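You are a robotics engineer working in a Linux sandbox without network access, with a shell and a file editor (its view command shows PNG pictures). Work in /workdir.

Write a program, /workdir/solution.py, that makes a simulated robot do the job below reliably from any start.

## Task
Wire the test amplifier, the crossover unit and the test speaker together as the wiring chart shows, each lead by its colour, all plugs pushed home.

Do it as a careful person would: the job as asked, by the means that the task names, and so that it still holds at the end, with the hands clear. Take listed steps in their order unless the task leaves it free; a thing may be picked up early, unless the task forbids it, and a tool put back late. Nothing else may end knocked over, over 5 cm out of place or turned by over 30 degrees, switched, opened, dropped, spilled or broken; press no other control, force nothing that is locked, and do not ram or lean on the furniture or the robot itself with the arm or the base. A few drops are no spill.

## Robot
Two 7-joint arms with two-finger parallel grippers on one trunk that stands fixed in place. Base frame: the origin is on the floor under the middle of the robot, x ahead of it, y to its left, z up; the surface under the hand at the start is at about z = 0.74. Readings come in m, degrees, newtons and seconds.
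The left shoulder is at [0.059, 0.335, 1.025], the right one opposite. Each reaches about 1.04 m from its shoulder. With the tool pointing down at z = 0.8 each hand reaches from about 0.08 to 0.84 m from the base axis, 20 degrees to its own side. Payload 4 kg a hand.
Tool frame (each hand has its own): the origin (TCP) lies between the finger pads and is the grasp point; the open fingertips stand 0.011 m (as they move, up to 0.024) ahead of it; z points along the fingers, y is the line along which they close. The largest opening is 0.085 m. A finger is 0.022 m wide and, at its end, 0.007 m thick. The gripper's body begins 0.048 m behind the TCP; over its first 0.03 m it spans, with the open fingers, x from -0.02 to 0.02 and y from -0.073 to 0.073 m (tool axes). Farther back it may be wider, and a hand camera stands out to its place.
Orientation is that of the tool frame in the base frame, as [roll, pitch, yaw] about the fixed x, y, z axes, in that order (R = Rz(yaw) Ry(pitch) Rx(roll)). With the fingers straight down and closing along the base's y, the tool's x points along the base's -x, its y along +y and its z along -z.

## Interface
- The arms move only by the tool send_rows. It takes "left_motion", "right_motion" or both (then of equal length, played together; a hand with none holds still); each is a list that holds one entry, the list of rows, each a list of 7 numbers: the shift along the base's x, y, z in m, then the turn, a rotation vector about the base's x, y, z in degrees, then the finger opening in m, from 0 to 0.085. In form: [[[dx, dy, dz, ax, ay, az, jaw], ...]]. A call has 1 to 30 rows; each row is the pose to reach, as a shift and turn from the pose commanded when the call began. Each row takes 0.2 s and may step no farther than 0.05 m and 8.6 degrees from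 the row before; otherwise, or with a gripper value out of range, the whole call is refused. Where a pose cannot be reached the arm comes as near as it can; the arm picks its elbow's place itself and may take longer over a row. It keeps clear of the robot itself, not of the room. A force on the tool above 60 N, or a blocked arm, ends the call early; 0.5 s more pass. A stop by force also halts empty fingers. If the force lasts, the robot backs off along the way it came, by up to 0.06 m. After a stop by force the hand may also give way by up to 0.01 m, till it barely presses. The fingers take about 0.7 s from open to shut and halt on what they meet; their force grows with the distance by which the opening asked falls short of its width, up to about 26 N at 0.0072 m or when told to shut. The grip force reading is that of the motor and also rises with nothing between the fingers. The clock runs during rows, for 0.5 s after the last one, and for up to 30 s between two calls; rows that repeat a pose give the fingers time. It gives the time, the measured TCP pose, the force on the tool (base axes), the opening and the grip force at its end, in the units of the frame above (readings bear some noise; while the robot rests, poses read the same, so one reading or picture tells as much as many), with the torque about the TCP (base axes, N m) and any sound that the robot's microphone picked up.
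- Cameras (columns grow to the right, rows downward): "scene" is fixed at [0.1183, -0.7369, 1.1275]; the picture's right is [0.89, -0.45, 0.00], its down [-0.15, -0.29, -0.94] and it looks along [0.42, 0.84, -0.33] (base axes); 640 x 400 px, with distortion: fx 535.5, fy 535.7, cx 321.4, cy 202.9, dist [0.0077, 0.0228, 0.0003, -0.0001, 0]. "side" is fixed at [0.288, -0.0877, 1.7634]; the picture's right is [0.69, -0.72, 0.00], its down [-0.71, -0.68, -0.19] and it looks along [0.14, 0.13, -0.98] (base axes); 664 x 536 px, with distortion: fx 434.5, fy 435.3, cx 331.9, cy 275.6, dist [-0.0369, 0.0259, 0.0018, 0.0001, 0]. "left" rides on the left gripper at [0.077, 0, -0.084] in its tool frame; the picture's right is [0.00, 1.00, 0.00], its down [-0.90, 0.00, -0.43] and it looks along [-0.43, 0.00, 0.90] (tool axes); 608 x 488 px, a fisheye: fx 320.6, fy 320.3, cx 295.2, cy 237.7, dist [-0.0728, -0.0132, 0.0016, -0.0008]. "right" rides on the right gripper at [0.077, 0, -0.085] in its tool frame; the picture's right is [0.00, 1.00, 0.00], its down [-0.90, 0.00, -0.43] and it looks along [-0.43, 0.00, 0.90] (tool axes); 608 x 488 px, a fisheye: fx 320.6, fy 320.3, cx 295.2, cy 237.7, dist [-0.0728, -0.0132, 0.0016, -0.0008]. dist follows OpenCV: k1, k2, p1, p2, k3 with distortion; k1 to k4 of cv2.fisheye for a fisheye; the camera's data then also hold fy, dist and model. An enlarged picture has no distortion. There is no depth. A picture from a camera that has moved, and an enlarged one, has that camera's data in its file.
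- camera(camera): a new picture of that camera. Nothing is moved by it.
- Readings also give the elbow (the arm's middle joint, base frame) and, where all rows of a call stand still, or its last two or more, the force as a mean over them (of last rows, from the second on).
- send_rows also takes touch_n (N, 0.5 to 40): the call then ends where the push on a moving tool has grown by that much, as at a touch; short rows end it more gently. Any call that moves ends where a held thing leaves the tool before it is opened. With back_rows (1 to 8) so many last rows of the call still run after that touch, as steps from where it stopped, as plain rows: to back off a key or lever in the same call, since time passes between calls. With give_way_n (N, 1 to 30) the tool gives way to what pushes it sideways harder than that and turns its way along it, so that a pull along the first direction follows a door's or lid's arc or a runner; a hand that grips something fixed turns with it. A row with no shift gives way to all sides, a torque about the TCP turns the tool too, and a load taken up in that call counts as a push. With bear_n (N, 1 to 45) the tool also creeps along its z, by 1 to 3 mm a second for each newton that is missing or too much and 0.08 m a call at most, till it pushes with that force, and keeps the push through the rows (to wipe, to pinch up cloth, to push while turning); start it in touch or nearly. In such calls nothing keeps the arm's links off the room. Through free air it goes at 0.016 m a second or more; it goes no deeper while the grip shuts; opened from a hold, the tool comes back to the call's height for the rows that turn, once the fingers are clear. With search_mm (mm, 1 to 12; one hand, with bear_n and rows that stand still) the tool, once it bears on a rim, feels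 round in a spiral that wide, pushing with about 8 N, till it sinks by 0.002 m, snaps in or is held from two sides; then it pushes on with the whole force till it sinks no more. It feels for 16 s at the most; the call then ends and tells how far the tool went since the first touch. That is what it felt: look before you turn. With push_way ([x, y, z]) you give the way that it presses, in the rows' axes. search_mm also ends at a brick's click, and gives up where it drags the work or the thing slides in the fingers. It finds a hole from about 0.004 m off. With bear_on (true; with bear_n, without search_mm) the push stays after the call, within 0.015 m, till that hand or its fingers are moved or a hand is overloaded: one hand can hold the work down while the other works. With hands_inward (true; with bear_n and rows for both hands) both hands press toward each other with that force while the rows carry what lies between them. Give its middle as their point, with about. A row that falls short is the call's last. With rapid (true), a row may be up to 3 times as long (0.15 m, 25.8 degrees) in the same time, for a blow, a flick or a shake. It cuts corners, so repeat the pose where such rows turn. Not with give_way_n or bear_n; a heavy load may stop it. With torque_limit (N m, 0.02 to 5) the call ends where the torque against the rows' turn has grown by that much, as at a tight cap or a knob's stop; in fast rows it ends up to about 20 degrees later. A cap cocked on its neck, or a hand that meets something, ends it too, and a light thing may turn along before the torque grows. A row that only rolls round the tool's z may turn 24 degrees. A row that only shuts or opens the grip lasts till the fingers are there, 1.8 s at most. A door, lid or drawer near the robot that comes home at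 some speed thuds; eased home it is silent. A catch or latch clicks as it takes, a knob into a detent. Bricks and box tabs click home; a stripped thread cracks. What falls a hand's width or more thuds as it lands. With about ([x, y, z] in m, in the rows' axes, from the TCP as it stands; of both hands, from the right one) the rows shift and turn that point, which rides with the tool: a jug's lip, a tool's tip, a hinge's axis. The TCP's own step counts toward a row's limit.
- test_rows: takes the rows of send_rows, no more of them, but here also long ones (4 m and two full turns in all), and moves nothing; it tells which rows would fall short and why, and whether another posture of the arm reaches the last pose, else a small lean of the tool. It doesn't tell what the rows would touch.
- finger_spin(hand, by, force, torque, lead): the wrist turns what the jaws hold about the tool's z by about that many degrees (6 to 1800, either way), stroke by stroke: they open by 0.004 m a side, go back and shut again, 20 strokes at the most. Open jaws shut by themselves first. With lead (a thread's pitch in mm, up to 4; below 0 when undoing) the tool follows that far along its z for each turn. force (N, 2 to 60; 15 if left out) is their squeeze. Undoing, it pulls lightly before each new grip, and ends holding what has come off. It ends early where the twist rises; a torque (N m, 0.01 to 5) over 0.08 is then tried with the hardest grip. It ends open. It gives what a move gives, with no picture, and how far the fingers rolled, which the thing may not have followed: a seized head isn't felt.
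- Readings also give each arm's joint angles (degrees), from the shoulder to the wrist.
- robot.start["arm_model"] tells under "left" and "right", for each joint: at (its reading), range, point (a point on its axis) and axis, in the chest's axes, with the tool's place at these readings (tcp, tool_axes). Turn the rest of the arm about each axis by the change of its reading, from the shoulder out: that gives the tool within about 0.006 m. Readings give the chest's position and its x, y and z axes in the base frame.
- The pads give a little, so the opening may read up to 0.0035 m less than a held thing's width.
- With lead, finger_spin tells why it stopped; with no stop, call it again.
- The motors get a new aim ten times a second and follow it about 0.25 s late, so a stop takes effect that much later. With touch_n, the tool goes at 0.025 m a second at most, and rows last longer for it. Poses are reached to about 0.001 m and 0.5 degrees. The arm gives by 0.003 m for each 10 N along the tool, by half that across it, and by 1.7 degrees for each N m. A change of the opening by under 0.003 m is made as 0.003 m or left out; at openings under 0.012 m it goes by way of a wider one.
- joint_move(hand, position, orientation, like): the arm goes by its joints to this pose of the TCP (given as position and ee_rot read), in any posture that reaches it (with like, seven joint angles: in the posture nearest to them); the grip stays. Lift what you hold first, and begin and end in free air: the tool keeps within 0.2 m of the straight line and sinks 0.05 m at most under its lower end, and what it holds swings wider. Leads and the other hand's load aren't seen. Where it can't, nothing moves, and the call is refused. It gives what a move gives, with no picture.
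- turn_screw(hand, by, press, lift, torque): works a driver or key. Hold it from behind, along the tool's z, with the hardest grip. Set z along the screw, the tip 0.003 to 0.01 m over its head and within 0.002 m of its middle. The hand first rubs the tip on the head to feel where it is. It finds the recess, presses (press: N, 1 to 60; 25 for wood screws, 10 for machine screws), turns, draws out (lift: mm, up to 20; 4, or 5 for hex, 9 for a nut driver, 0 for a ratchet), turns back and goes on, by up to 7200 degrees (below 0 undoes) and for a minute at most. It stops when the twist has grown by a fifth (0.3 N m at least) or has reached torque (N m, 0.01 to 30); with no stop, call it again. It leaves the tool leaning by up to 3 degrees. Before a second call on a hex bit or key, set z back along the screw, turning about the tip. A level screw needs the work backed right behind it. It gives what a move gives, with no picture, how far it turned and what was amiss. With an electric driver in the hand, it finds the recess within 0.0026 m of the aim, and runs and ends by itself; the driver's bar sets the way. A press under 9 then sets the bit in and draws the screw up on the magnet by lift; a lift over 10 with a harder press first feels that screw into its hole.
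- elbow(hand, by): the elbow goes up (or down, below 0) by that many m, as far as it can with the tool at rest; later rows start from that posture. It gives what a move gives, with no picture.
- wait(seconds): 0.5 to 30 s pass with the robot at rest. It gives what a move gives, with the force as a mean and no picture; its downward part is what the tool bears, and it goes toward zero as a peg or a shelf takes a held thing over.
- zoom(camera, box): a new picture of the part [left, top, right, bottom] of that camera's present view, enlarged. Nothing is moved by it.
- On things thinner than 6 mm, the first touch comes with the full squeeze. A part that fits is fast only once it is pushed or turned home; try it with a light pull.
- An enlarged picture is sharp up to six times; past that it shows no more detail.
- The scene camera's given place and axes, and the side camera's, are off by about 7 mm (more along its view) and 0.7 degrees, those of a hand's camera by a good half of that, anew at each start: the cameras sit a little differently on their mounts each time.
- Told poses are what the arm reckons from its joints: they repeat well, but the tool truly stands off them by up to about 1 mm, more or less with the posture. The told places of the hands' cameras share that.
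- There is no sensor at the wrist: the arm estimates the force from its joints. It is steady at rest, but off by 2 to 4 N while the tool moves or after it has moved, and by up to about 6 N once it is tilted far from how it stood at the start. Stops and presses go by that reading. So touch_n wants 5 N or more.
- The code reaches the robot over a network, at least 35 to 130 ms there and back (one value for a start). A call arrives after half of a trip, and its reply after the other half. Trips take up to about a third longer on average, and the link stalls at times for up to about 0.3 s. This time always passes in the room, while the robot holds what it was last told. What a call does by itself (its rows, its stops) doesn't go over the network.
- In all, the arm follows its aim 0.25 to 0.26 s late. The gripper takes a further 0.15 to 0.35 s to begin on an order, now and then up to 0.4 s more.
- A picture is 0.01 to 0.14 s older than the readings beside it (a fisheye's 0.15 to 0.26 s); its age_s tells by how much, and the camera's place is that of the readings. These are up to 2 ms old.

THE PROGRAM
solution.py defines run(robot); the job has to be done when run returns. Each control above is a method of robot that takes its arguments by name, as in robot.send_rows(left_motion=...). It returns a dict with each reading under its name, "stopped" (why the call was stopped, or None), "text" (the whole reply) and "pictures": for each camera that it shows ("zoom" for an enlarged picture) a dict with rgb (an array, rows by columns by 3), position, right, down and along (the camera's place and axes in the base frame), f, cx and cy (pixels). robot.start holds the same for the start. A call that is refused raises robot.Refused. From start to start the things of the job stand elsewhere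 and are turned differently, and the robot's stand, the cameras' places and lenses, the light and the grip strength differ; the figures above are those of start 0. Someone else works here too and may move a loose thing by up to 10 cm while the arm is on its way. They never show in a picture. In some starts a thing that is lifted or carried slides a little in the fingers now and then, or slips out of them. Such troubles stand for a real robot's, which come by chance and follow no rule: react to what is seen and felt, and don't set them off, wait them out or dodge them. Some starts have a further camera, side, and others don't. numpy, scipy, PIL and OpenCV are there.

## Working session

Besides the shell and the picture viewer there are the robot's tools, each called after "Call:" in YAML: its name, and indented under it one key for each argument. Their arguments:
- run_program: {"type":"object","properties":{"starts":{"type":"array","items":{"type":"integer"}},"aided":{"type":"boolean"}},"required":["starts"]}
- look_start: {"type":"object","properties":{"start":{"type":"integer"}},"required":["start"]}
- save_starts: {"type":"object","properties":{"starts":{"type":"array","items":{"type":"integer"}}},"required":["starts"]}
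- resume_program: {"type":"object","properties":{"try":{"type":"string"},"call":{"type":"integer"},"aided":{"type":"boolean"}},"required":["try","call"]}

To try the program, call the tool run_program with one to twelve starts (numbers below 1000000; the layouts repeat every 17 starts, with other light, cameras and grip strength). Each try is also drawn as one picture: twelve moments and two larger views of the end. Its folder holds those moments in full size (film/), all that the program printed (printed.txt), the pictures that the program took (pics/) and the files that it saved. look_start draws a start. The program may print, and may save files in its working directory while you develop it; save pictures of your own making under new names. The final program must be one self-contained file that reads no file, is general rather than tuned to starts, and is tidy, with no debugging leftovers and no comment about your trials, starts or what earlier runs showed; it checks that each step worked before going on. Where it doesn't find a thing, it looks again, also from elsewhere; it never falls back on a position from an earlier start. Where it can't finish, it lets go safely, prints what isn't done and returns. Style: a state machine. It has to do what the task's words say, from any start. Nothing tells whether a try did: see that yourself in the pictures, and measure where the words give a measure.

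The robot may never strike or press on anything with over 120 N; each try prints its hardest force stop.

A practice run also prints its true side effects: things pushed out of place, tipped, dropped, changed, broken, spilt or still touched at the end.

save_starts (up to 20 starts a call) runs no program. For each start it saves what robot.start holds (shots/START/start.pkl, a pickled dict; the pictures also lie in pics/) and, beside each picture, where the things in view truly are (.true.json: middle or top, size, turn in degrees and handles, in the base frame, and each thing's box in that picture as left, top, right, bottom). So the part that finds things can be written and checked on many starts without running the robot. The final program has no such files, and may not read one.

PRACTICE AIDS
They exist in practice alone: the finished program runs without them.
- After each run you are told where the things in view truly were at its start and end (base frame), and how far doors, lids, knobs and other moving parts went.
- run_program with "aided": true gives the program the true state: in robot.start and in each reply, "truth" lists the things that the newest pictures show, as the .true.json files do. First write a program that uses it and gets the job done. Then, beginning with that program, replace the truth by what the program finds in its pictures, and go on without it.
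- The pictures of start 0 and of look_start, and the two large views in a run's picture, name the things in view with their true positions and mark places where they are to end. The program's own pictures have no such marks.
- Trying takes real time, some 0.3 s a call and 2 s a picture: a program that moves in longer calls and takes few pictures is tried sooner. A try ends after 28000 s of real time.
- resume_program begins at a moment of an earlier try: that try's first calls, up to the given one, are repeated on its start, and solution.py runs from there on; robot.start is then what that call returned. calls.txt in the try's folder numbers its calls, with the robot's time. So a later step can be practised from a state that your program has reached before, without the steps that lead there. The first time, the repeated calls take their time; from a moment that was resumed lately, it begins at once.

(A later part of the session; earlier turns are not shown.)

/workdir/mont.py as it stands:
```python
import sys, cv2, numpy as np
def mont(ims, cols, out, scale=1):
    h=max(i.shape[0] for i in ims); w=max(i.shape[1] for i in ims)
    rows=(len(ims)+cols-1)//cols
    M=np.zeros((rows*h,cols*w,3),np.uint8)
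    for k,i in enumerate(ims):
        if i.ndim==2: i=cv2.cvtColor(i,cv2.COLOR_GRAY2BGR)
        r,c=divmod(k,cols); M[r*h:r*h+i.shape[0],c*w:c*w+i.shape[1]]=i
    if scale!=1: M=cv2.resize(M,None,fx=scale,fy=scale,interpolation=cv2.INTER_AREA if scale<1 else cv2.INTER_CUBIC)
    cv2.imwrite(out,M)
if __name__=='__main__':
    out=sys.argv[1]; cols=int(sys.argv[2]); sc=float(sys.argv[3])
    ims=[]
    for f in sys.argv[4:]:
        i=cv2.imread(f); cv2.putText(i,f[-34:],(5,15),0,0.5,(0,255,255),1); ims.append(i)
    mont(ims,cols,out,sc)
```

```bash
cd /workdir; python3 summ.py runs/017_start{35,36,37,44,45,46} | grep -v "^ *$" | cut -c1-420
```

```text
===== runs/017_start35 t 428.7 All ten plugs are home.
    x IN- L(0.492,0.147,7);    a MINUS L(0.501,0.196,36);    x LOW R(0.446,-0.180,12);    s WOOFER R(0.408,-0.207,-65);    s TWEETER R(0.573,-0.124,4);    x HIGH R(0.551,-0.088,8);
   s COM: R(0.487,-0.018,-38) q0.98 X0.003,0.008 m7 HI-9/24 c4.77 !the fingers did not close on the plug;
   s COM: R(0.490,-0.012,-31) q0.98 X0.005,0.011 m8 HI-9/30 c2.83 ok18.87
   x COM: L(0.496,-0.028,59) q1.0 m9 HI-2/24 c3.05 ok18.64
    a PLUS L(0.438,0.247,-26);    x IN+ R(0.419,0.200,-48);
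===== runs/017_start36 t 558.7 All ten plugs are home.
    s TWEETER R(0.576,-0.084,22);    x HIGH R(0.551,-0.043,14);    x IN- L(0.567,0.205,12);    a MINUS L(0.564,0.258,22);    s COM R(0.579,0.083,-16);
   x COM: L(0.527,0.136,83) q0.86 m6 HI-2/30 c1.52 ok21.06
   x IN+: L(0.567,0.326,-18) q0.97 m7 HI-2/30 c2.15 ok18.67
    a PLUS L(0.584,0.370,38);
   x LOW: R(0.593,-0.176,-43) q1.0 m9 TOW 5.63 -0.105 !the plug has to be drawn into the open; <stopped in row 8 (right hand): the force on the to> <stopped in row 6 (right hand): the force on the to>
   x LOW: R(0.563,-0.170,-39) q1.0 m10 HI-2/24 c3.23 !the fingers met something;
   x LOW: R(0.563,-0.170,-39) q1.0 m11 HI-2/24 c3.03 TOW 3.16 -0.025 !the plug has to be drawn into the open;
   x LOW: R(0.562,-0.170,-39) q1.0 m12 HI-6/24 c3.39 TOW 3.88 -0.01 !the plug has to be drawn into the open;
   x LOW: R(0.562,-0.170,-39) q1.0 m13 HI-2/24 c3.32 TOW 5.64 0.007 !the plug has to be drawn into the open; <stopped in row 11 (right hand): the force on the t>
   x LOW: R(0.513,-0.184,-60) q0.93 X-0.011,0.013 m14 TOW 9.41 -0.04 !the plug has to be drawn into the open;
    x LOW R(0.548,-0.164,-50);
   s WOOFER: R(0.513,-0.113,-94) q0.93 m16 HI-2/24 c4.54 ok17.45 VIN+(1.7,0.95,-3.0)
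===== runs/017_start37 t 529.7 All ten plugs are home.
    a MINUS L(0.537,0.091,1);    x IN- L(0.578,0.044,-12);    x COM R(0.509,-0.040,-54);    s COM R(0.495,-0.142,-44);    x IN+ L(0.464,0.153,-8);    a PLUS L(0.476,0.207,52);    x LOW R(0.513,-0.262,3);    s WOOFER R(0.457,-0.264,-67);    x HIGH R(0.549,-0.189,-46);
   s TWEETER: R(0.524,-0.227,-36) q0.93 X-0.016,0.0 m10 TOW 8.56 -0.065 !the plug has to be drawn into the open; <stopped in row 7 (right hand): the force on the to> <stopped in row 6 (right hand): the force on the to>
   s TWEETER: R(0.494,-0.240,-52) q0.86 X-0.019,0.013 m11 TOW 7.44 -0.125 !the plug has to be drawn into the open;
   s TWEETER: R(0.494,-0.240,-52) q0.85 X-0.019,0.013 m12 TOW 10.86 -0.07 !the plug has to be drawn into the open;
   s TWEETER: R(0.494,-0.240,-52) q0.86 X-0.02,0.013 m13 TOW 11.44 -0.125 !the plug has to be drawn into the open;
   s TWEETER: R(0.494,-0.240,-52) q0.86 X-0.019,0.013 m14 TOW 14.12 -0.085 !the plug has to be drawn into the open; <stopped in row 6 (right hand): the force on the to>
   s TWEETER: R(0.493,-0.240,-52) q0.86 X-0.017,0.013 m15 TOW 14.49 -0.07 !the plug has to be drawn into the open; <stopped in row 5 (right hand): the held thing left> <stopped in row 1 (right hand): the force on the to>
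   s TWEETER: R(0.483,-0.262,-74) q0.95 m16 lo-2/24 c1.47 ok17.32 VHIGH(0.4,0.59,-1.7)
===== runs/017_start44 t 496.9 All ten plugs are home.
    s COM R(0.523,0.076,17);    x COM L(0.485,0.080,68);    x IN+ L(0.511,0.296,9);    a PLUS L(0.508,0.347,36);
   a MINUS: L(0.516,0.245,-8) q0.95 m5 HI-2/24 c2.08 ok18.72
    x IN- L(0.518,0.190,-25);    s TWEETER R(0.574,-0.065,12);    x HIGH R(0.571,-0.017,2);
   x LOW: R(0.521,-0.160,-17) q0.95 X-0.02,-0.002 m9 TOW 4.25 -0.07 !the plug has to be drawn into the open;
   x LOW: L(0.494,-0.101,-1) q1.0 m10 lo-2/24 c0.93 <stopped in row 15 (left hand): the force on the to> !the hand did not get to the socket;
   x LOW: R(0.492,-0.098,-3) q0.98 X-0.009,0.002 m11 TOW 3.31 -0.055 !the plug has to be drawn into the open;
    x LOW R(0.445,-0.115,-11);
   s WOOFER: R(0.454,-0.153,-59) q1.0 m13 lo-2/30 c0.0 ok18.89 VHIGH(0.8,0.54,-1.7)
===== runs/017_start45 t 702.0 All ten plugs are home.
   x IN-: L(0.606,0.211,11) q0.96 m1 TOW 4.32 -0.025 !the plug has to be drawn into the open;
    x LOW L(0.554,-0.082,11);    s WOOFER R(0.564,-0.124,-64);    a PLUS L(0.571,0.354,-14);    x IN+ L(0.571,0.291,-21);    s TWEETER R(0.586,-0.025,-3);    x HIGH L(0.596,0.033,33);    x IN- L(0.590,0.266,21);
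   a MINUS: L(0.581,0.330,84) q0.95 X-0.011,0.004 m9 TOW 3.76 -0.055 !the plug has to be drawn into the open; <stopped in row 10 (left hand): the force on the to>
    a MINUS L(0.513,0.342,115);    s COM R(0.595,0.121,-52);
   x COM: L(0.572,0.204,83) q0.99 m12 HI-2/24 c3.0 <stopped in row 15 (left hand): the force on the to> !the hand did not get to the socket; <stopped in row 2 (left hand): the force on the too> <stopped in row 5 (left hand): the force on the too>
   x COM: R(0.564,0.178,60) q1.0 m13 HI-2/24 c2.55 <stopped in row 12 (right hand): the force on the t> !the hand did not get to the socket;
   x COM: L(0.559,0.180,69) q1.0 m14 HI-2/24 c2.38 <stopped in row 13 (left hand): the force on the to> !the hand did not get to the socket; <stopped in row 2 (left hand): the force on the too> <stopped in row 6 (left hand): the force on the too>
   x COM: L(0.581,0.144,66) q0.99 m15 HI-6/24 c3.19 ok18.12 VIN+(2.6,0.97,-0.8) !the plug needs another push; !the fingers met something; VIN+(2.8,0.97,-1.1) !the plug needs another push; !the fingers met something; !the plug needs another push; !the fingers met something; !the plug needs another push; NOSNAP20.25 !no snap was heard;
===== runs/017_start46 t 470.1 All ten plugs are home.
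    x HIGH R(0.615,-0.075,14);    s TWEETER R(0.623,-0.127,-50);    x LOW R(0.617,-0.183,-10);    s WOOFER R(0.607,-0.219,-45);    s COM R(0.590,0.073,-18);
   x COM: L(0.573,0.034,58) q1.0 m6 HI-2/24 c4.75 ok18.59
    x IN- L(0.609,0.198,-22);    a MINUS L(0.606,0.243,62);    x IN+ L(0.638,0.349,-17);
   a PLUS: L(0.647,0.392,40) q0.97 m10 lo-2/30 c0.0 ok18.15 VHIGH(2.4,0.69,-3.0) !the plug needs another push; NOSNAP27.56 !no snap was heard; VIN+(2.6,0.69,-3.0) !the plug needs another push; NOSNAP28.83 !no snap was heard; VIN+(-1.2,0.46,-3.0) VIN-(102.0,0.38,-3.0) !neither the plug nor the socket is seen; VCOM(1.6,1.0,-3.0) VHIGH(2.7,0.71,-3.0)
```

```bash
cd /workdir && grep "adjust\|final\|verify\|reloc\|hole\|STATE enter" runs/017_start46/log.txt | cut -c1-330 | sed 's/np.float64//g; s/array//g' | tail -62; python3 mont.py view/m.png 2 1.2 runs/017_start37/map1[0124].png runs/017_start36/map09.png runs/017_start36/map10.png runs/017_start45/map12.png runs/017_start44/map10.png
```

```text
  adjust [10, 9, 5, 6, 6, 6] [([ 0.3, -2.3,  2. ,  0.1,  0. , -0.1]), ([ 0.5, -2.3, -1.9, -0.1, -0. ,  0. ])] [(([0.6863, 0.0653, 0.7821]), 1.0), (([ 0.7091, -0.2013,  0.782 ]), 0.5), (([0.7103, 0.2928, 0.7821]), -0.1)] [(0.07), (0.16), (0.16), (0.2), (0.
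  adjust [10, 9, 5, 6, 6, 6] [([ 0.3, -2.3,  2. ,  0.1,  0. , -0.1]), ([ 0.5, -2.3, -1.9, -0.1, -0. ,  0. ])] [(([0.6863, 0.0653, 0.7821]), 1.0), (([ 0.7091, -0.2013,  0.782 ]), 0.5), (([0.7103, 0.2928, 0.7821]), -0.1)] [(0.07), (0.16), (0.16), (0.2), (0.
  hole [-0.01  0.56  0.34] 0.68
STATE enter ('crossover', 'HIGH')
  final True 18.14 [18.14  0.33 -0.13] [18.47  0.89  0.04]
  hole [-0.    0.38  0.42] 0.56
STATE enter ('speaker', 'TWEETER')
  final True 18.24 [18.24  0.2  -0.87] [18.66  0.57 -0.66]
  hole [-0.    0.29 -0.08] 0.68
STATE enter ('crossover', 'LOW')
  final True 18.24 [18.24 -0.07 -0.46] [18.16  0.22 -0.5 ]
  hole [-0.    0.09  0.62] 0.73
STATE enter ('speaker', 'WOOFER')
  final True 18.22 [18.22  0.14 -0.84] [18.84  0.23 -0.53]
  hole [-0.    0.43  0.31] 0.73
STATE enter ('speaker', 'COM')
  final True 18.82 [18.82  0.15 -0.77] [19.12  0.58 -0.62]
  hole [-0.    0.28  0.48] 0.65
STATE enter ('crossover', 'COM')
  final True 18.59 [18.6  -0.19 -1.93] [18.99  0.1  -1.69]
  hole [-0.01  0.57  0.66] 0.69
STATE enter ('crossover', 'IN-')
  final True 17.79 [17.78  0.31 -0.09] [18.42  0.9   0.24]
  hole [0.   0.39 0.51] 0.69
STATE enter ('amplifier', 'MINUS')
  final True 19.02 [19.01 -0.43 -0.88] [19.51 -0.04 -0.62]
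  hole [-0.01  0.53  0.61] 0.67
STATE enter ('crossover', 'IN+')
  final True 20.49 [20.48  0.83 -0.56] [21.06  1.37 -0.26]
  hole [-0.   -0.28  0.67] 0.68
STATE enter ('amplifier', 'PLUS')
  final True 18.15 [18.15  0.09 -0.93] [18.81 -0.2  -0.6 ]
STATE verify ('amplifier', 'PLUS')
  verify ('crossover', 'IN+') -0.4 0.94 -3.0
  verify ('crossover', 'IN-') 0.2 0.96 -3.0
  verify ('crossover', 'LOW') 1.1 1.0 -3.0
  verify ('crossover', 'COM') 1.3 1.0 -3.0
  verify ('crossover', 'HIGH') 2.4 0.69 -3.0
  final False 27.56 [27.62 -3.63 -1.04] [27.62 -3.63 -1.04]
STATE verify ('crossover', 'HIGH')
  verify ('crossover', 'IN+') 2.6 0.69 -3.0
  final False 28.83 [ 2.883e+01 -1.000e-02 -3.290e+00] [ 2.883e+01 -1.000e-02 -3.290e+00]
STATE verify ('crossover', 'IN+')
  verify ('crossover', 'IN+') -1.2 0.46 -3.0
  verify ('crossover', 'IN-') 102.0 0.38 -3.0
STATE relocate ('crossover', 'IN-')
  relocate Unit(name='crossover', middle=([0.68628356, 0.06530802, 0.78210711]), yaw=(0.9846385810471053)) Unit(name='crossover', middle=([0.69651294, 0.06440347, 0.78185038]), yaw=(0.9846385810471053)) {'IN+': 3, 'IN-': 4, 'LOW': 3, 'COM': 2, 'HIGH': 3}
STATE verify ('crossover', 'IN-')
  verify ('crossover', 'IN+') -0.8 0.94 -3.0
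  verify ('crossover', 'IN-') 0.1 0.94 -3.0
  verify ('crossover', 'LOW') 1.1 1.0 -3.0
  verify ('crossover', 'COM') 1.6 1.0 -3.0
  verify ('crossover', 'HIGH') 2.7 0.71 -3.0
  verify ('speaker', 'WOOFER') 0.4 1.0 -1.8
  verify ('speaker', 'COM') 0.0 0.98 -1.8
  verify ('speaker', 'TWEETER') 0.8 0.8 -1.8
  verify ('amplifier', 'PLUS') 0.2 0.95 -1.4
  verify ('amplifier', 'MINUS') 0.0 0.94 -1.4
```

View /workdir/view/m.png

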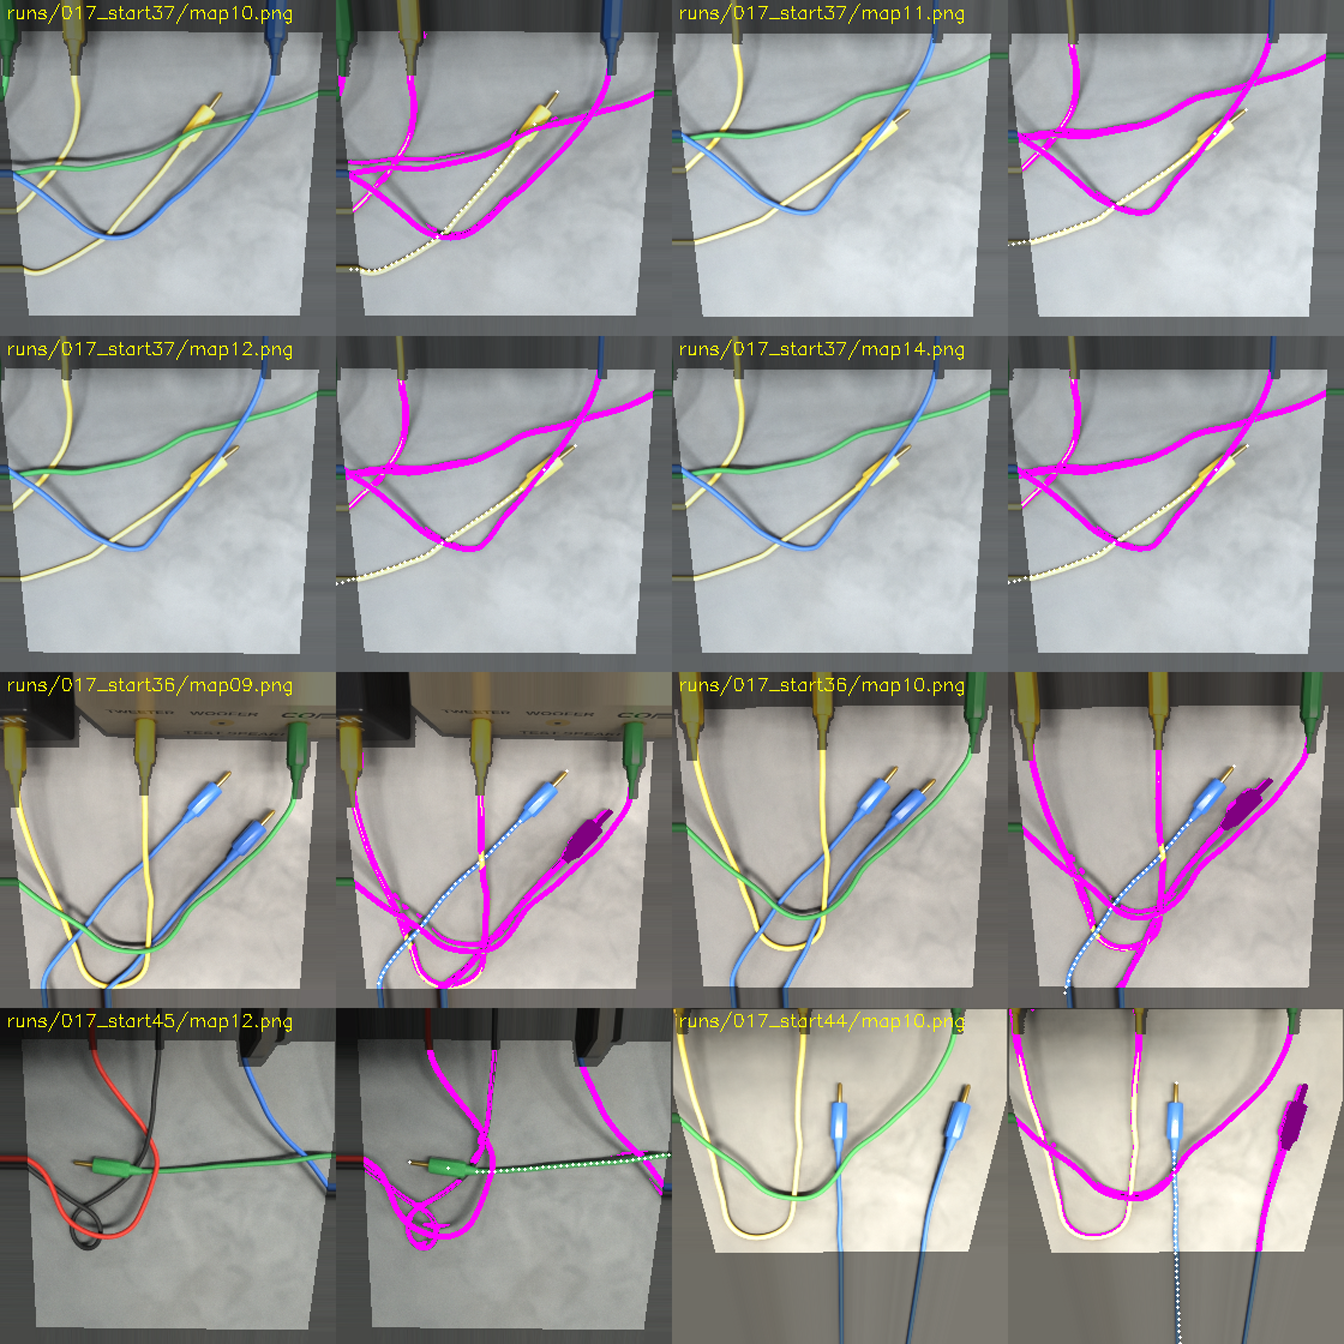

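```bash
cd /workdir && f() { grep -A$3 -B$4 "$2" runs/017_start$1/log.txt | sed 's/; the commanded pose.*//; s/the force on the tool changed by as much as was asked/FORCE/' | cut -c1-175; }; echo == 44; f 44 "did not get to the socket" 7 3; echo == 45; f 45 "did not get to the socket" 7 3 | head -36; echo == 37; grep -A8 "STATE draw_out" runs/017_start37/log.txt | sed 's/; the commanded pose.*//; s/the force on the tool changed by as much as was asked/FORCE/' | cut -c1-175 | grep -v "0.8047\|0.7897\|STATE w\|STATE c"| head -42
```

```text
== 44
   go left [ 0.4861 -0.1004  0.7668] 14.8 -1.3 0.0 err [ 0.1  0.2 -0.2] F [-0.4  0.9 -0.4] w 0.0141 t 350.3  
STATE carry ('crossover', 'LOW')
   go left [0.547  0.1074 0.8018] 15.1 0.1 0.0 err [-58.  -31.7  30.5] F [ 1.5 -3.8 -1.1] w 0.0141 t 361.3 stopped in row 15 (left hand): FORCE
  SETBACK the hand did not get to the socket
STATE put_down ('crossover', 'LOW')
   go left [0.489  0.0757 0.8323] 15.7 0.1 0.0 err [-0.6  0.3 -0.5] F [ 2.2 -4.6 -1.2] w 0.0141 t 362.1  
   go left [ 0.4861 -0.1004  0.8317] 15.1 -1.3 0.0 err [-2.7  2.  -1.1] F [-2.   2.1  0.7] w 0.0141 t 369.7  
   go left [ 0.4861 -0.1004  0.7689] 15.1 -1.3 0.0 err [-3.   1.2 -0.7] F [-0.6 -0.1  0.7] w 0.0137 t 372.9  
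STATE withdraw ('crossover', 'LOW')
   go left [ 0.4861 -0.1004  0.7689] 15.1 -1.3 0.024 err [-2.1  2.  -0.6] F [-1.3 -0.2  0.5] w 0.0237 t 374.2  
   go left [ 0.4821 -0.1003  0.89  ] 15.1 -1.3 0.024 err [-2.6  2.  -0.3] F [-2.5  0.3 -1.2] w 0.0237 t 379.7  
== 45
   go left [0.5753 0.2    0.7705] 8.7 82.3 0.0 err [-0.6  0.5  0.1] F [-0.2 -0.9  2. ] w 0.0141 t 491.2  
STATE carry ('crossover', 'COM')
   go left [0.6512 0.0599 0.8055] 9.9 0.3 0.0 err [-40.6  61.7  28.7] F [ 1.3  2.7 -0.2] w 0.0141 t 498.7 stopped in row 15 (left hand): FORCE
  SETBACK the hand did not get to the socket
STATE put_down ('crossover', 'COM')
   go left [0.5831 0.1216 0.8356] 9.9 31.2 0.0 err [ 5.7  9.1 -1.9] F [ 2.7  3.1 -0.2] w 0.0141 t 500.9 stopped in row 2 (left hand): FORCE
   go left [0.5485 0.2134 0.8356] 9.9 40.0 0.0 err [  3.  -14.4   1.7] F [-0.5 -4.3  0. ] w 0.0141 t 505.2 stopped in row 5 (left hand): FORCE
   go left [0.561  0.1758 0.8368] 9.6 36.8 0.0 err [ 0.   0.2 -1.1] F [-1.2 -0.9  0.9] w 0.0141 t 506.2  
   go left [0.561  0.1758 0.7727] 9.6 36.8 0.0 err [-0.2  0.6 -1. ] F [-0.9 -1.4  1.9] w 0.0141 t 509.5  
STATE withdraw ('crossover', 'COM')
   go left [0.561  0.1758 0.7727] 9.6 36.8 0.024 err [-0.2  0.7 -0.8] F [-1.2 -1.2  2.1] w 0.0235 t 510.5  
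--
   go right [0.5615 0.1733 0.7706] 9.8 59.5 0.0 err [-0.6  0.4  0.4] F [-0.2  1.1  2.4] w 0.0136 t 533.2  
STATE carry ('crossover', 'COM')
   go right [0.6509 0.0599 0.806 ] 9.9 0.3 0.0 err [-54.6  61.9  30.9] F [ 1.7  4.  -0.5] w 0.0136 t 539.6 stopped in row 12 (right hand): FORCE
  SETBACK the hand did not get to the socket
STATE put_down ('crossover', 'COM')
   go right [0.5819 0.1218 0.8369] 10.9 29.1 0.0 err [2.3 1.4 1.1] F [ 6.3  9.2 -2. ] w 0.0136 t 540.8  
   go right [0.5517 0.1816 0.8361] 9.9 40.0 0.0 err [-0.7 -2.1 -0.2] F [ 0.6 -0.4 -0.3] w 0.0136 t 544.1  
   go right [0.5517 0.1816 0.7725] 9.9 40.0 0.0 err [-0.3 -2.4  0.3] F [-0.8  0.2  0.7] w 0.0136 t 547.4  
STATE withdraw ('crossover', 'COM')
   go right [0.5517 0.1816 0.7725] 9.9 40.0 0.024 err [-0.3 -2.4  0.5] F [-0.9  0.3  0.7] w 0.024 t 548.6  
   go right [0.5497 0.1799 0.89  ] 9.9 40.0 0.024 err [-1.  -2.1  0.2] F [-1.   0.8 -0.3] w 0.024 t 554.0  
--
   go left [0.5575 0.1746 0.7706] 9.8 68.9 0.0 err [ 0.5 -0.  -0.4] F [-0.4 -1.   3. ] w 0.0141 t 569.9  
STATE carry ('crossover', 'COM')
   go left [0.651  0.0599 0.8051] 9.9 0.3 0.0 err [-52.2  62.8  27.1] F [0.2 2.5 0.1] w 0.0141 t 576.5 stopped in row 13 (left hand): FORCE
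  SETBACK the hand did not get to the socket
STATE put_down ('crossover', 'COM')
   go left [0.5833 0.1227 0.8348] 10.6 32.9 0.0 err [ 2.3  3.3 -0. ] F [ 4.4  5.6 -1.2] w 0.0141 t 577.8  
   go left [0.5422 0.1857 0.8353] 9.9 40.0 0.0 err [ 28.2 -45.    1. ] F [1.3 1.1 1. ] w 0.0141 t 579.7 stopped in row 2 (left hand): FORCE
   go left [0.5743 0.1353 0.8359] 10.4 34.4 0.0 err [ 0.   1.1 -0.3] F [0.2 2.7 0.5] w 0.0141 t 580.6  
   go left [0.5743 0.1353 0.7712] 10.4 34.4 0.0 err [0.5 1.1 0.8] F [2.5 2.7 3.7] w 0.0141 t 583.8  
STATE withdraw ('crossover', 'COM')
   go left [0.5743 0.1353 0.7712] 10.4 34.4 0.024 err [0.7 1.2 0.1] F [-1.5 -1.4  1.3] w 0.0235 t 585.9  
== 37
STATE draw_out ('speaker', 'TWEETER')
   go right [ 0.4734 -0.185   0.7647] 0.0 -40.2 0.02 err [-0.9 -0.3 -0.1] F [0.1 1.4 2.6] w 0.02 t 367.7  
   go right [ 0.4734 -0.185   0.7647] 0.0 -40.2 0.0022 err [-0.7 -0.3  0.7] F [-0.3  1.5  1.8] w 0.0036 t 368.9  
   go right [ 0.3801 -0.1829  0.7687] 0.0 -52.2 0.0022 err [55.2 -2.9  1.5] F [2.  0.8 3.2] w 0.0036 t 371.7 stopped in row 7 (right hand): FORCE
   go right [ 0.4429 -0.1856  0.7699] 0.5 -40.5 0.0022 err [-2.1  0.3 -1.1] F [-2.7  2.6  1.7] w 0.0036 t 372.4  
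   go right [ 0.4429 -0.1856  0.7659] 0.5 -40.5 0.0022 err [-1.5  1.  -0.7] F [-1.   1.6  3.1] w 0.0036 t 373.2  
--
STATE draw_out ('speaker', 'TWEETER')
   go right [ 0.4203 -0.1366  0.7647] 0.0 -40.3 0.03 err [-2.5  0.6  0.1] F [0.  1.8 2.2] w 0.0296 t 394.0  
   go right [ 0.4203 -0.1366  0.7647] 0.0 -40.3 0.03 err [-2.3  0.6  0.5] F [0.  1.9 2.2] w 0.0296 t 394.8  
   go right [ 0.4203 -0.1366  0.89  ] 0.0 -40.3 0.03 err [-2.3  0.6  0.6] F [0.2 1.1 1. ] w 0.0296 t 400.3  
   go left [0.5502 0.124  0.9501] -15.0 0.0 0.085 err [-0.5 -0.8  0.2] F [ 0.7 -1.1  0.3] w 0.0853 t 402.9  
--
STATE draw_out ('speaker', 'TWEETER')
   go right [ 0.4519 -0.1828  0.7647] 0.0 -81.6 0.02 err [-2.2  0.8  2.4] F [1.  1.  9.1] w 0.02 t 413.6  
   go right [ 0.4519 -0.1828  0.7647] 0.0 -81.6 0.024 err [-2.   0.9  2.9] F [1.5 0.9 3.9] w 0.024 t 415.1  
   go right [ 0.4519 -0.1828  0.89  ] 0.0 -81.6 0.024 err [-2.2  0.5  0.1] F [-0.7  2.9  0.1] w 0.024 t 420.7  
   go left [0.5502 0.124  0.9501] -15.0 0.0 0.085 err [ 0.1 -0.4  0.2] F [ 0.4  0.1 -0.4] w 0.0853 t 424.9  
--
STATE draw_out ('speaker', 'TWEETER')
   go right [ 0.4213 -0.1358  0.7647] 0.0 -39.6 0.03 err [-2.4  0.8  0.1] F [-1.8  1.4  3.7] w 0.03 t 433.8  
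   go right [ 0.4213 -0.1358  0.7647] 0.0 -39.6 0.03 err [-2.5  0.7  0. ] F [-1.8  1.4  3.6] w 0.03 t 434.6  
   go right [ 0.4213 -0.1358  0.89  ] 0.0 -39.6 0.03 err [-2.5  0.8  0.1] F [0.2 0.5 1.4] w 0.03 t 440.1  
   go left [0.5502 0.124  0.9501] -15.0 0.0 0.085 err [-0.1 -0.7 -0.1] F [ 0.6  0.3 -0.5] w 0.0853 t 442.7  
--
STATE draw_out ('speaker', 'TWEETER')
   go right [ 0.4434 -0.17    0.7647] 0.0 -30.6 0.02 err [-2.   0.8  2.6] F [-0.1  1.3  4.8] w 0.0204 t 451.7 stopped in row 6 (right hand): FORCE
   go right [ 0.4414 -0.1692  0.7673] -0.8 -30.7 0.024 err [ 0.2  0.3 -0.2] F [0.7 2.3 5.7] w 0.0244 t 453.0  
   go right [ 0.4416 -0.1693  0.89  ] -0.8 -30.7 0.024 err [-0.2  0.1 -0.4] F [-0.1  1.7  1.4] w 0.0244 t 458.4  
   go left [0.5502 0.124  0.9501] -15.0 0.0 0.085 err [-0.8 -0.5  0.3] F [ 0.4 -0.8 -0.7] w 0.0853 t 460.8  
--
STATE draw_out ('speaker', 'TWEETER')
   go right [ 0.4516 -0.1828  0.7647] 0.0 -80.5 0.02 err [-0.1 -0.2  1.9] F [-1.2  0.6  8.1] w 0.0204 t 471.2  
   go right [ 0.4516 -0.1828  0.7647] 0.0 -80.5 0.0022 err [-1.8 -0.4  1.7] F [-2.8  1.   8.9] w 0.0024 t 472.6  
   go right [ 0.4241 -0.2577  0.7687] 0.0 -104.5 0.0022 err [44.3 49.7 -0.3] F [-0.8  1.9  1.6] w 0.0088 t 474.4 stopped in row 5 (right hand): the held thing left the tool
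   go right [ 0.465  -0.203   0.7685] 0.2 -80.3 0.0022 err [ 0.1 -0.1 -0.1] F [0.7 1.  2.5] w 0.0027 t 475.1  
   go right [ 0.465  -0.203   0.7645] 0.2 -80.3 0.0022 err [0.3 0.1 2.3] F [-0.3  1.2  3. ] w 0.0027 t 476.2 stopped in row 1 (right hand): FORCE
```

```bash
cd /workdir && wc -l src/*.py solution.py && cat build.sh && cat ed.py && cat src/p1_base.py
```

```text
   178 src/p1_base.py
   179 src/p2_sock.py
   279 src/p3_plug.py
   186 src/p4_hand.py
   281 src/p5_plan.py
   482 src/p6_job.py
  1585 solution.py
  3170 total
#!/bin/bash
cd /workdir; cat src/p[0-9]*.py > sol.py
def sub(path, old, new, count=1):
    path='/workdir/src/'+path
    s=open(path).read()
    assert s.count(old)>=1, (path, old[:60])
    open(path,'w').write(s.replace(old,new,count))
def between(path, start, end, new):
    path='/workdir/src/'+path
    s=open(path).read(); i=s.index(start); j=s.index(end,i) if end else len(s)
    open(path,'w').write(s[:i]+new+s[j:])
B,S,G,H,P,J='p1_base.py p2_sock.py p3_plug.py p4_hand.py p5_plan.py p6_job.py'.split()
"""Wire the test amplifier, the crossover unit and the test speaker as the wiring chart shows.

The hand cameras find the units and the plugs. Each plug is picked from the bench, measured in the
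fingers, aimed at its socket and pushed until it snaps home. Lengths are in metres, angles in degrees.
"""
import itertools
import re
from dataclasses import dataclass, replace

import cv2
import numpy as np
from scipy import ndimage
from scipy.optimize import least_squares
from scipy.spatial import cKDTree
from scipy.spatial.transform import Rotation

# ---------------------------------------------------------------------------------------------------
# The equipment
# ---------------------------------------------------------------------------------------------------

CHART = {
    "red": (("amplifier", "PLUS"), ("crossover", "IN+")),
    "black": (("amplifier", "MINUS"), ("crossover", "IN-")),
    "blue": (("crossover", "LOW"), ("speaker", "WOOFER")),
    "green": (("crossover", "COM"), ("speaker", "COM")),
    "yellow": (("crossover", "HIGH"), ("speaker", "TWEETER")),
}

# Front panels: width, height, and how far each socket lies to the left of the panel's middle.
PANELS = {
    "crossover": (0.26, 0.076, {"IN+": 0.104, "IN-": 0.056, "LOW": -0.004, "COM": -0.052, "HIGH": -0.100}),
    "speaker": (0.23, 0.094, {"TWEETER": 0.075, "WOOFER": 0.020, "COM": -0.035}),
    "amplifier": (0.16, 0.076, {"PLUS": 0.014, "MINUS": -0.040}),
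}
UNIT_DEPTH = 0.15
BENCH_Z = 0.74
SOCKET_Z = BENCH_Z + 0.042
RING_RADIUS, HOLE_RADIUS = 0.009, 0.0024

# A plug, along its axis from the middle of its grip towards the pin.
PLUG_RADIUS, PIN_RADIUS, CORD_RADIUS = 0.007, 0.00185, 0.0022
PLUG_TAIL, PLUG_REAR, PLUG_FRONT, PLUG_TIP = -0.0248, -0.0149, 0.015, 0.0325
PIN_DEPTH = 0.0174      # of the pin's tip behind the panel, with the plug home
CORD_LENGTH = 0.39

UP = np.array([0.0, 0.0, 1.0])
def dbg(*a):  # dev
    with open("log.txt", "a") as f: print(*a, file=f)  # dev


def unit(v):
    return v / np.linalg.norm(v, axis=-1, keepdims=True)


def heading(yaw, pitch=0.0):
    yaw, pitch = np.radians([yaw, pitch])
    return np.array([np.cos(yaw) * np.cos(pitch), np.sin(yaw) * np.cos(pitch), np.sin(pitch)])


def yaw_of(v):
    return float(np.degrees(np.arctan2(v[1], v[0])))


def pitch_of(v):
    return float(np.degrees(np.arctan2(v[2], np.hypot(v[0], v[1]))))


def wrap(angle):
    return (angle + 180.0) % 360.0 - 180.0


def turn(rotvec):
    return Rotation.from_rotvec(rotvec, degrees=True).as_matrix()


def tool_axes(tilt, yaw):
    """Fingers down, leaning forward by `tilt` towards `yaw`; the hand's camera is behind them."""
    return turn([0, 0, yaw]) @ turn([0, -tilt, 0]) @ np.diag([-1.0, 1.0, -1.0])


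def block(x, y, z):
    return np.array([[a, b, c] for a in x for b in y for c in z], float)


def skin(corners):
    """Points on and in the convex block with these corners."""
    i, j = np.triu_indices(len(corners), 1)
    return (corners[i] + np.linspace(0, 1, 7)[:, None, None] * (corners[j] - corners[i])).reshape(-1, 3)


# ---------------------------------------------------------------------------------------------------
# Pictures
# ---------------------------------------------------------------------------------------------------

class View:
    """A picture with its camera model; `mount` corrects the camera's told place on the hand."""

    def __init__(self, picture, mount=np.zeros(6)):
        self.picture = picture
        self.rgb = picture["rgb"]
        u, _, vt = np.linalg.svd(np.array([picture["right"], picture["down"], picture["along"]], float).T)
        self.origin = np.array(picture["position"], float) + u @ vt @ mount[:3]
        self.axes = u @ vt @ turn(mount[3:])
        self.focal = np.array([picture["f"], picture.get("fy", picture["f"])], float)
        self.centre = np.array([picture["cx"], picture["cy"]], float)
        self.fisheye = picture["dist"] if picture.get("model") == "fisheye" else None

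    def _stretch(self, angle):
        k, a2 = self.fisheye, angle * angle
        return 1 + a2 * (k[0] + a2 * (k[1] + a2 * (k[2] + a2 * k[3])))

    def project(self, points):
        q = (np.asarray(points) - self.origin) @ self.axes
        if self.fisheye is None:
            return q[..., :2] / np.maximum(q[..., 2:], 1e-4) * self.focal + self.centre
        r = np.hypot(q[..., 0], q[..., 1]) + 1e-12
        angle = np.minimum(np.arctan2(r, q[..., 2]), 1.45)
        return q[..., :2] * (angle * self._stretch(angle) / r)[..., None] * self.focal + self.centre

    def ray(self, pixels):
        xy = (np.asarray(pixels, float) - self.centre) / self.focal
        if self.fisheye is not None:
            r = np.linalg.norm(xy, axis=-1, keepdims=True) + 1e-12
            angle = r
            for _ in range(12):
                angle = r / self._stretch(angle)
            xy = xy * np.tan(angle) / r
        return unit(np.concatenate([xy, np.ones_like(xy[..., :1])], -1)) @ self.axes.T

    def on_plane(self, pixels, point, normal):
        ray = self.ray(pixels)
        return self.origin + ray * (((point - self.origin) @ normal) / (ray @ normal))[..., None]

    def shows(self, points, margin=4):
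        uv = self.project(points)
        size = np.array(self.rgb.shape[1::-1])
        inside = np.all((uv > margin) & (uv < size - 1 - margin), axis=-1)
        if self.fisheye is not None:
            inside &= np.linalg.norm(uv - self.centre, axis=-1) < 0.49 * size[0] - margin
        return inside

    def sample(self, image, points):
        return sample(image, self.project(points))


def sample(image, pixels):
    uv = pixels.astype(np.float32)
    return cv2.remap(image, uv[..., 0], uv[..., 1], cv2.INTER_LINEAR, borderMode=cv2.BORDER_REPLICATE)


def disc(across):
    return cv2.getStructuringElement(cv2.MORPH_ELLIPSE, (across, across))


def log_colours(rgb):
    return np.log(rgb.astype(np.float32) + 12.0)


def goldness(logs):
    return (logs[..., 0] + logs[..., 1]) / 2 - logs[..., 2]


def softened(misses):
    """Residuals whose squares grow only slowly beyond 1, so that wrong matches count little."""
    return np.sign(misses) * np.sqrt(2 * np.log1p(misses ** 2 / 2))


def peak_offset(a, b, c):
    """Where the parabola through three neighbouring samples peaks, from the middle one."""
    bend = a - 2 * b + c
    return np.clip(0.5 * (a - c) / np.where(bend < -1e-9, bend, -np.inf), -0.5, 0.5)


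def strongest(score):
    """Row and column of the largest value, to a fraction of a cell."""
    r, c = np.array(np.unravel_index(np.argmax(score[1:-1, 1:-1]), np.array(score.shape) - 2)) + 1
    return r + peak_offset(*score[r - 1:r + 2, c]), c + peak_offset(*score[r, c - 1:c + 2])
```

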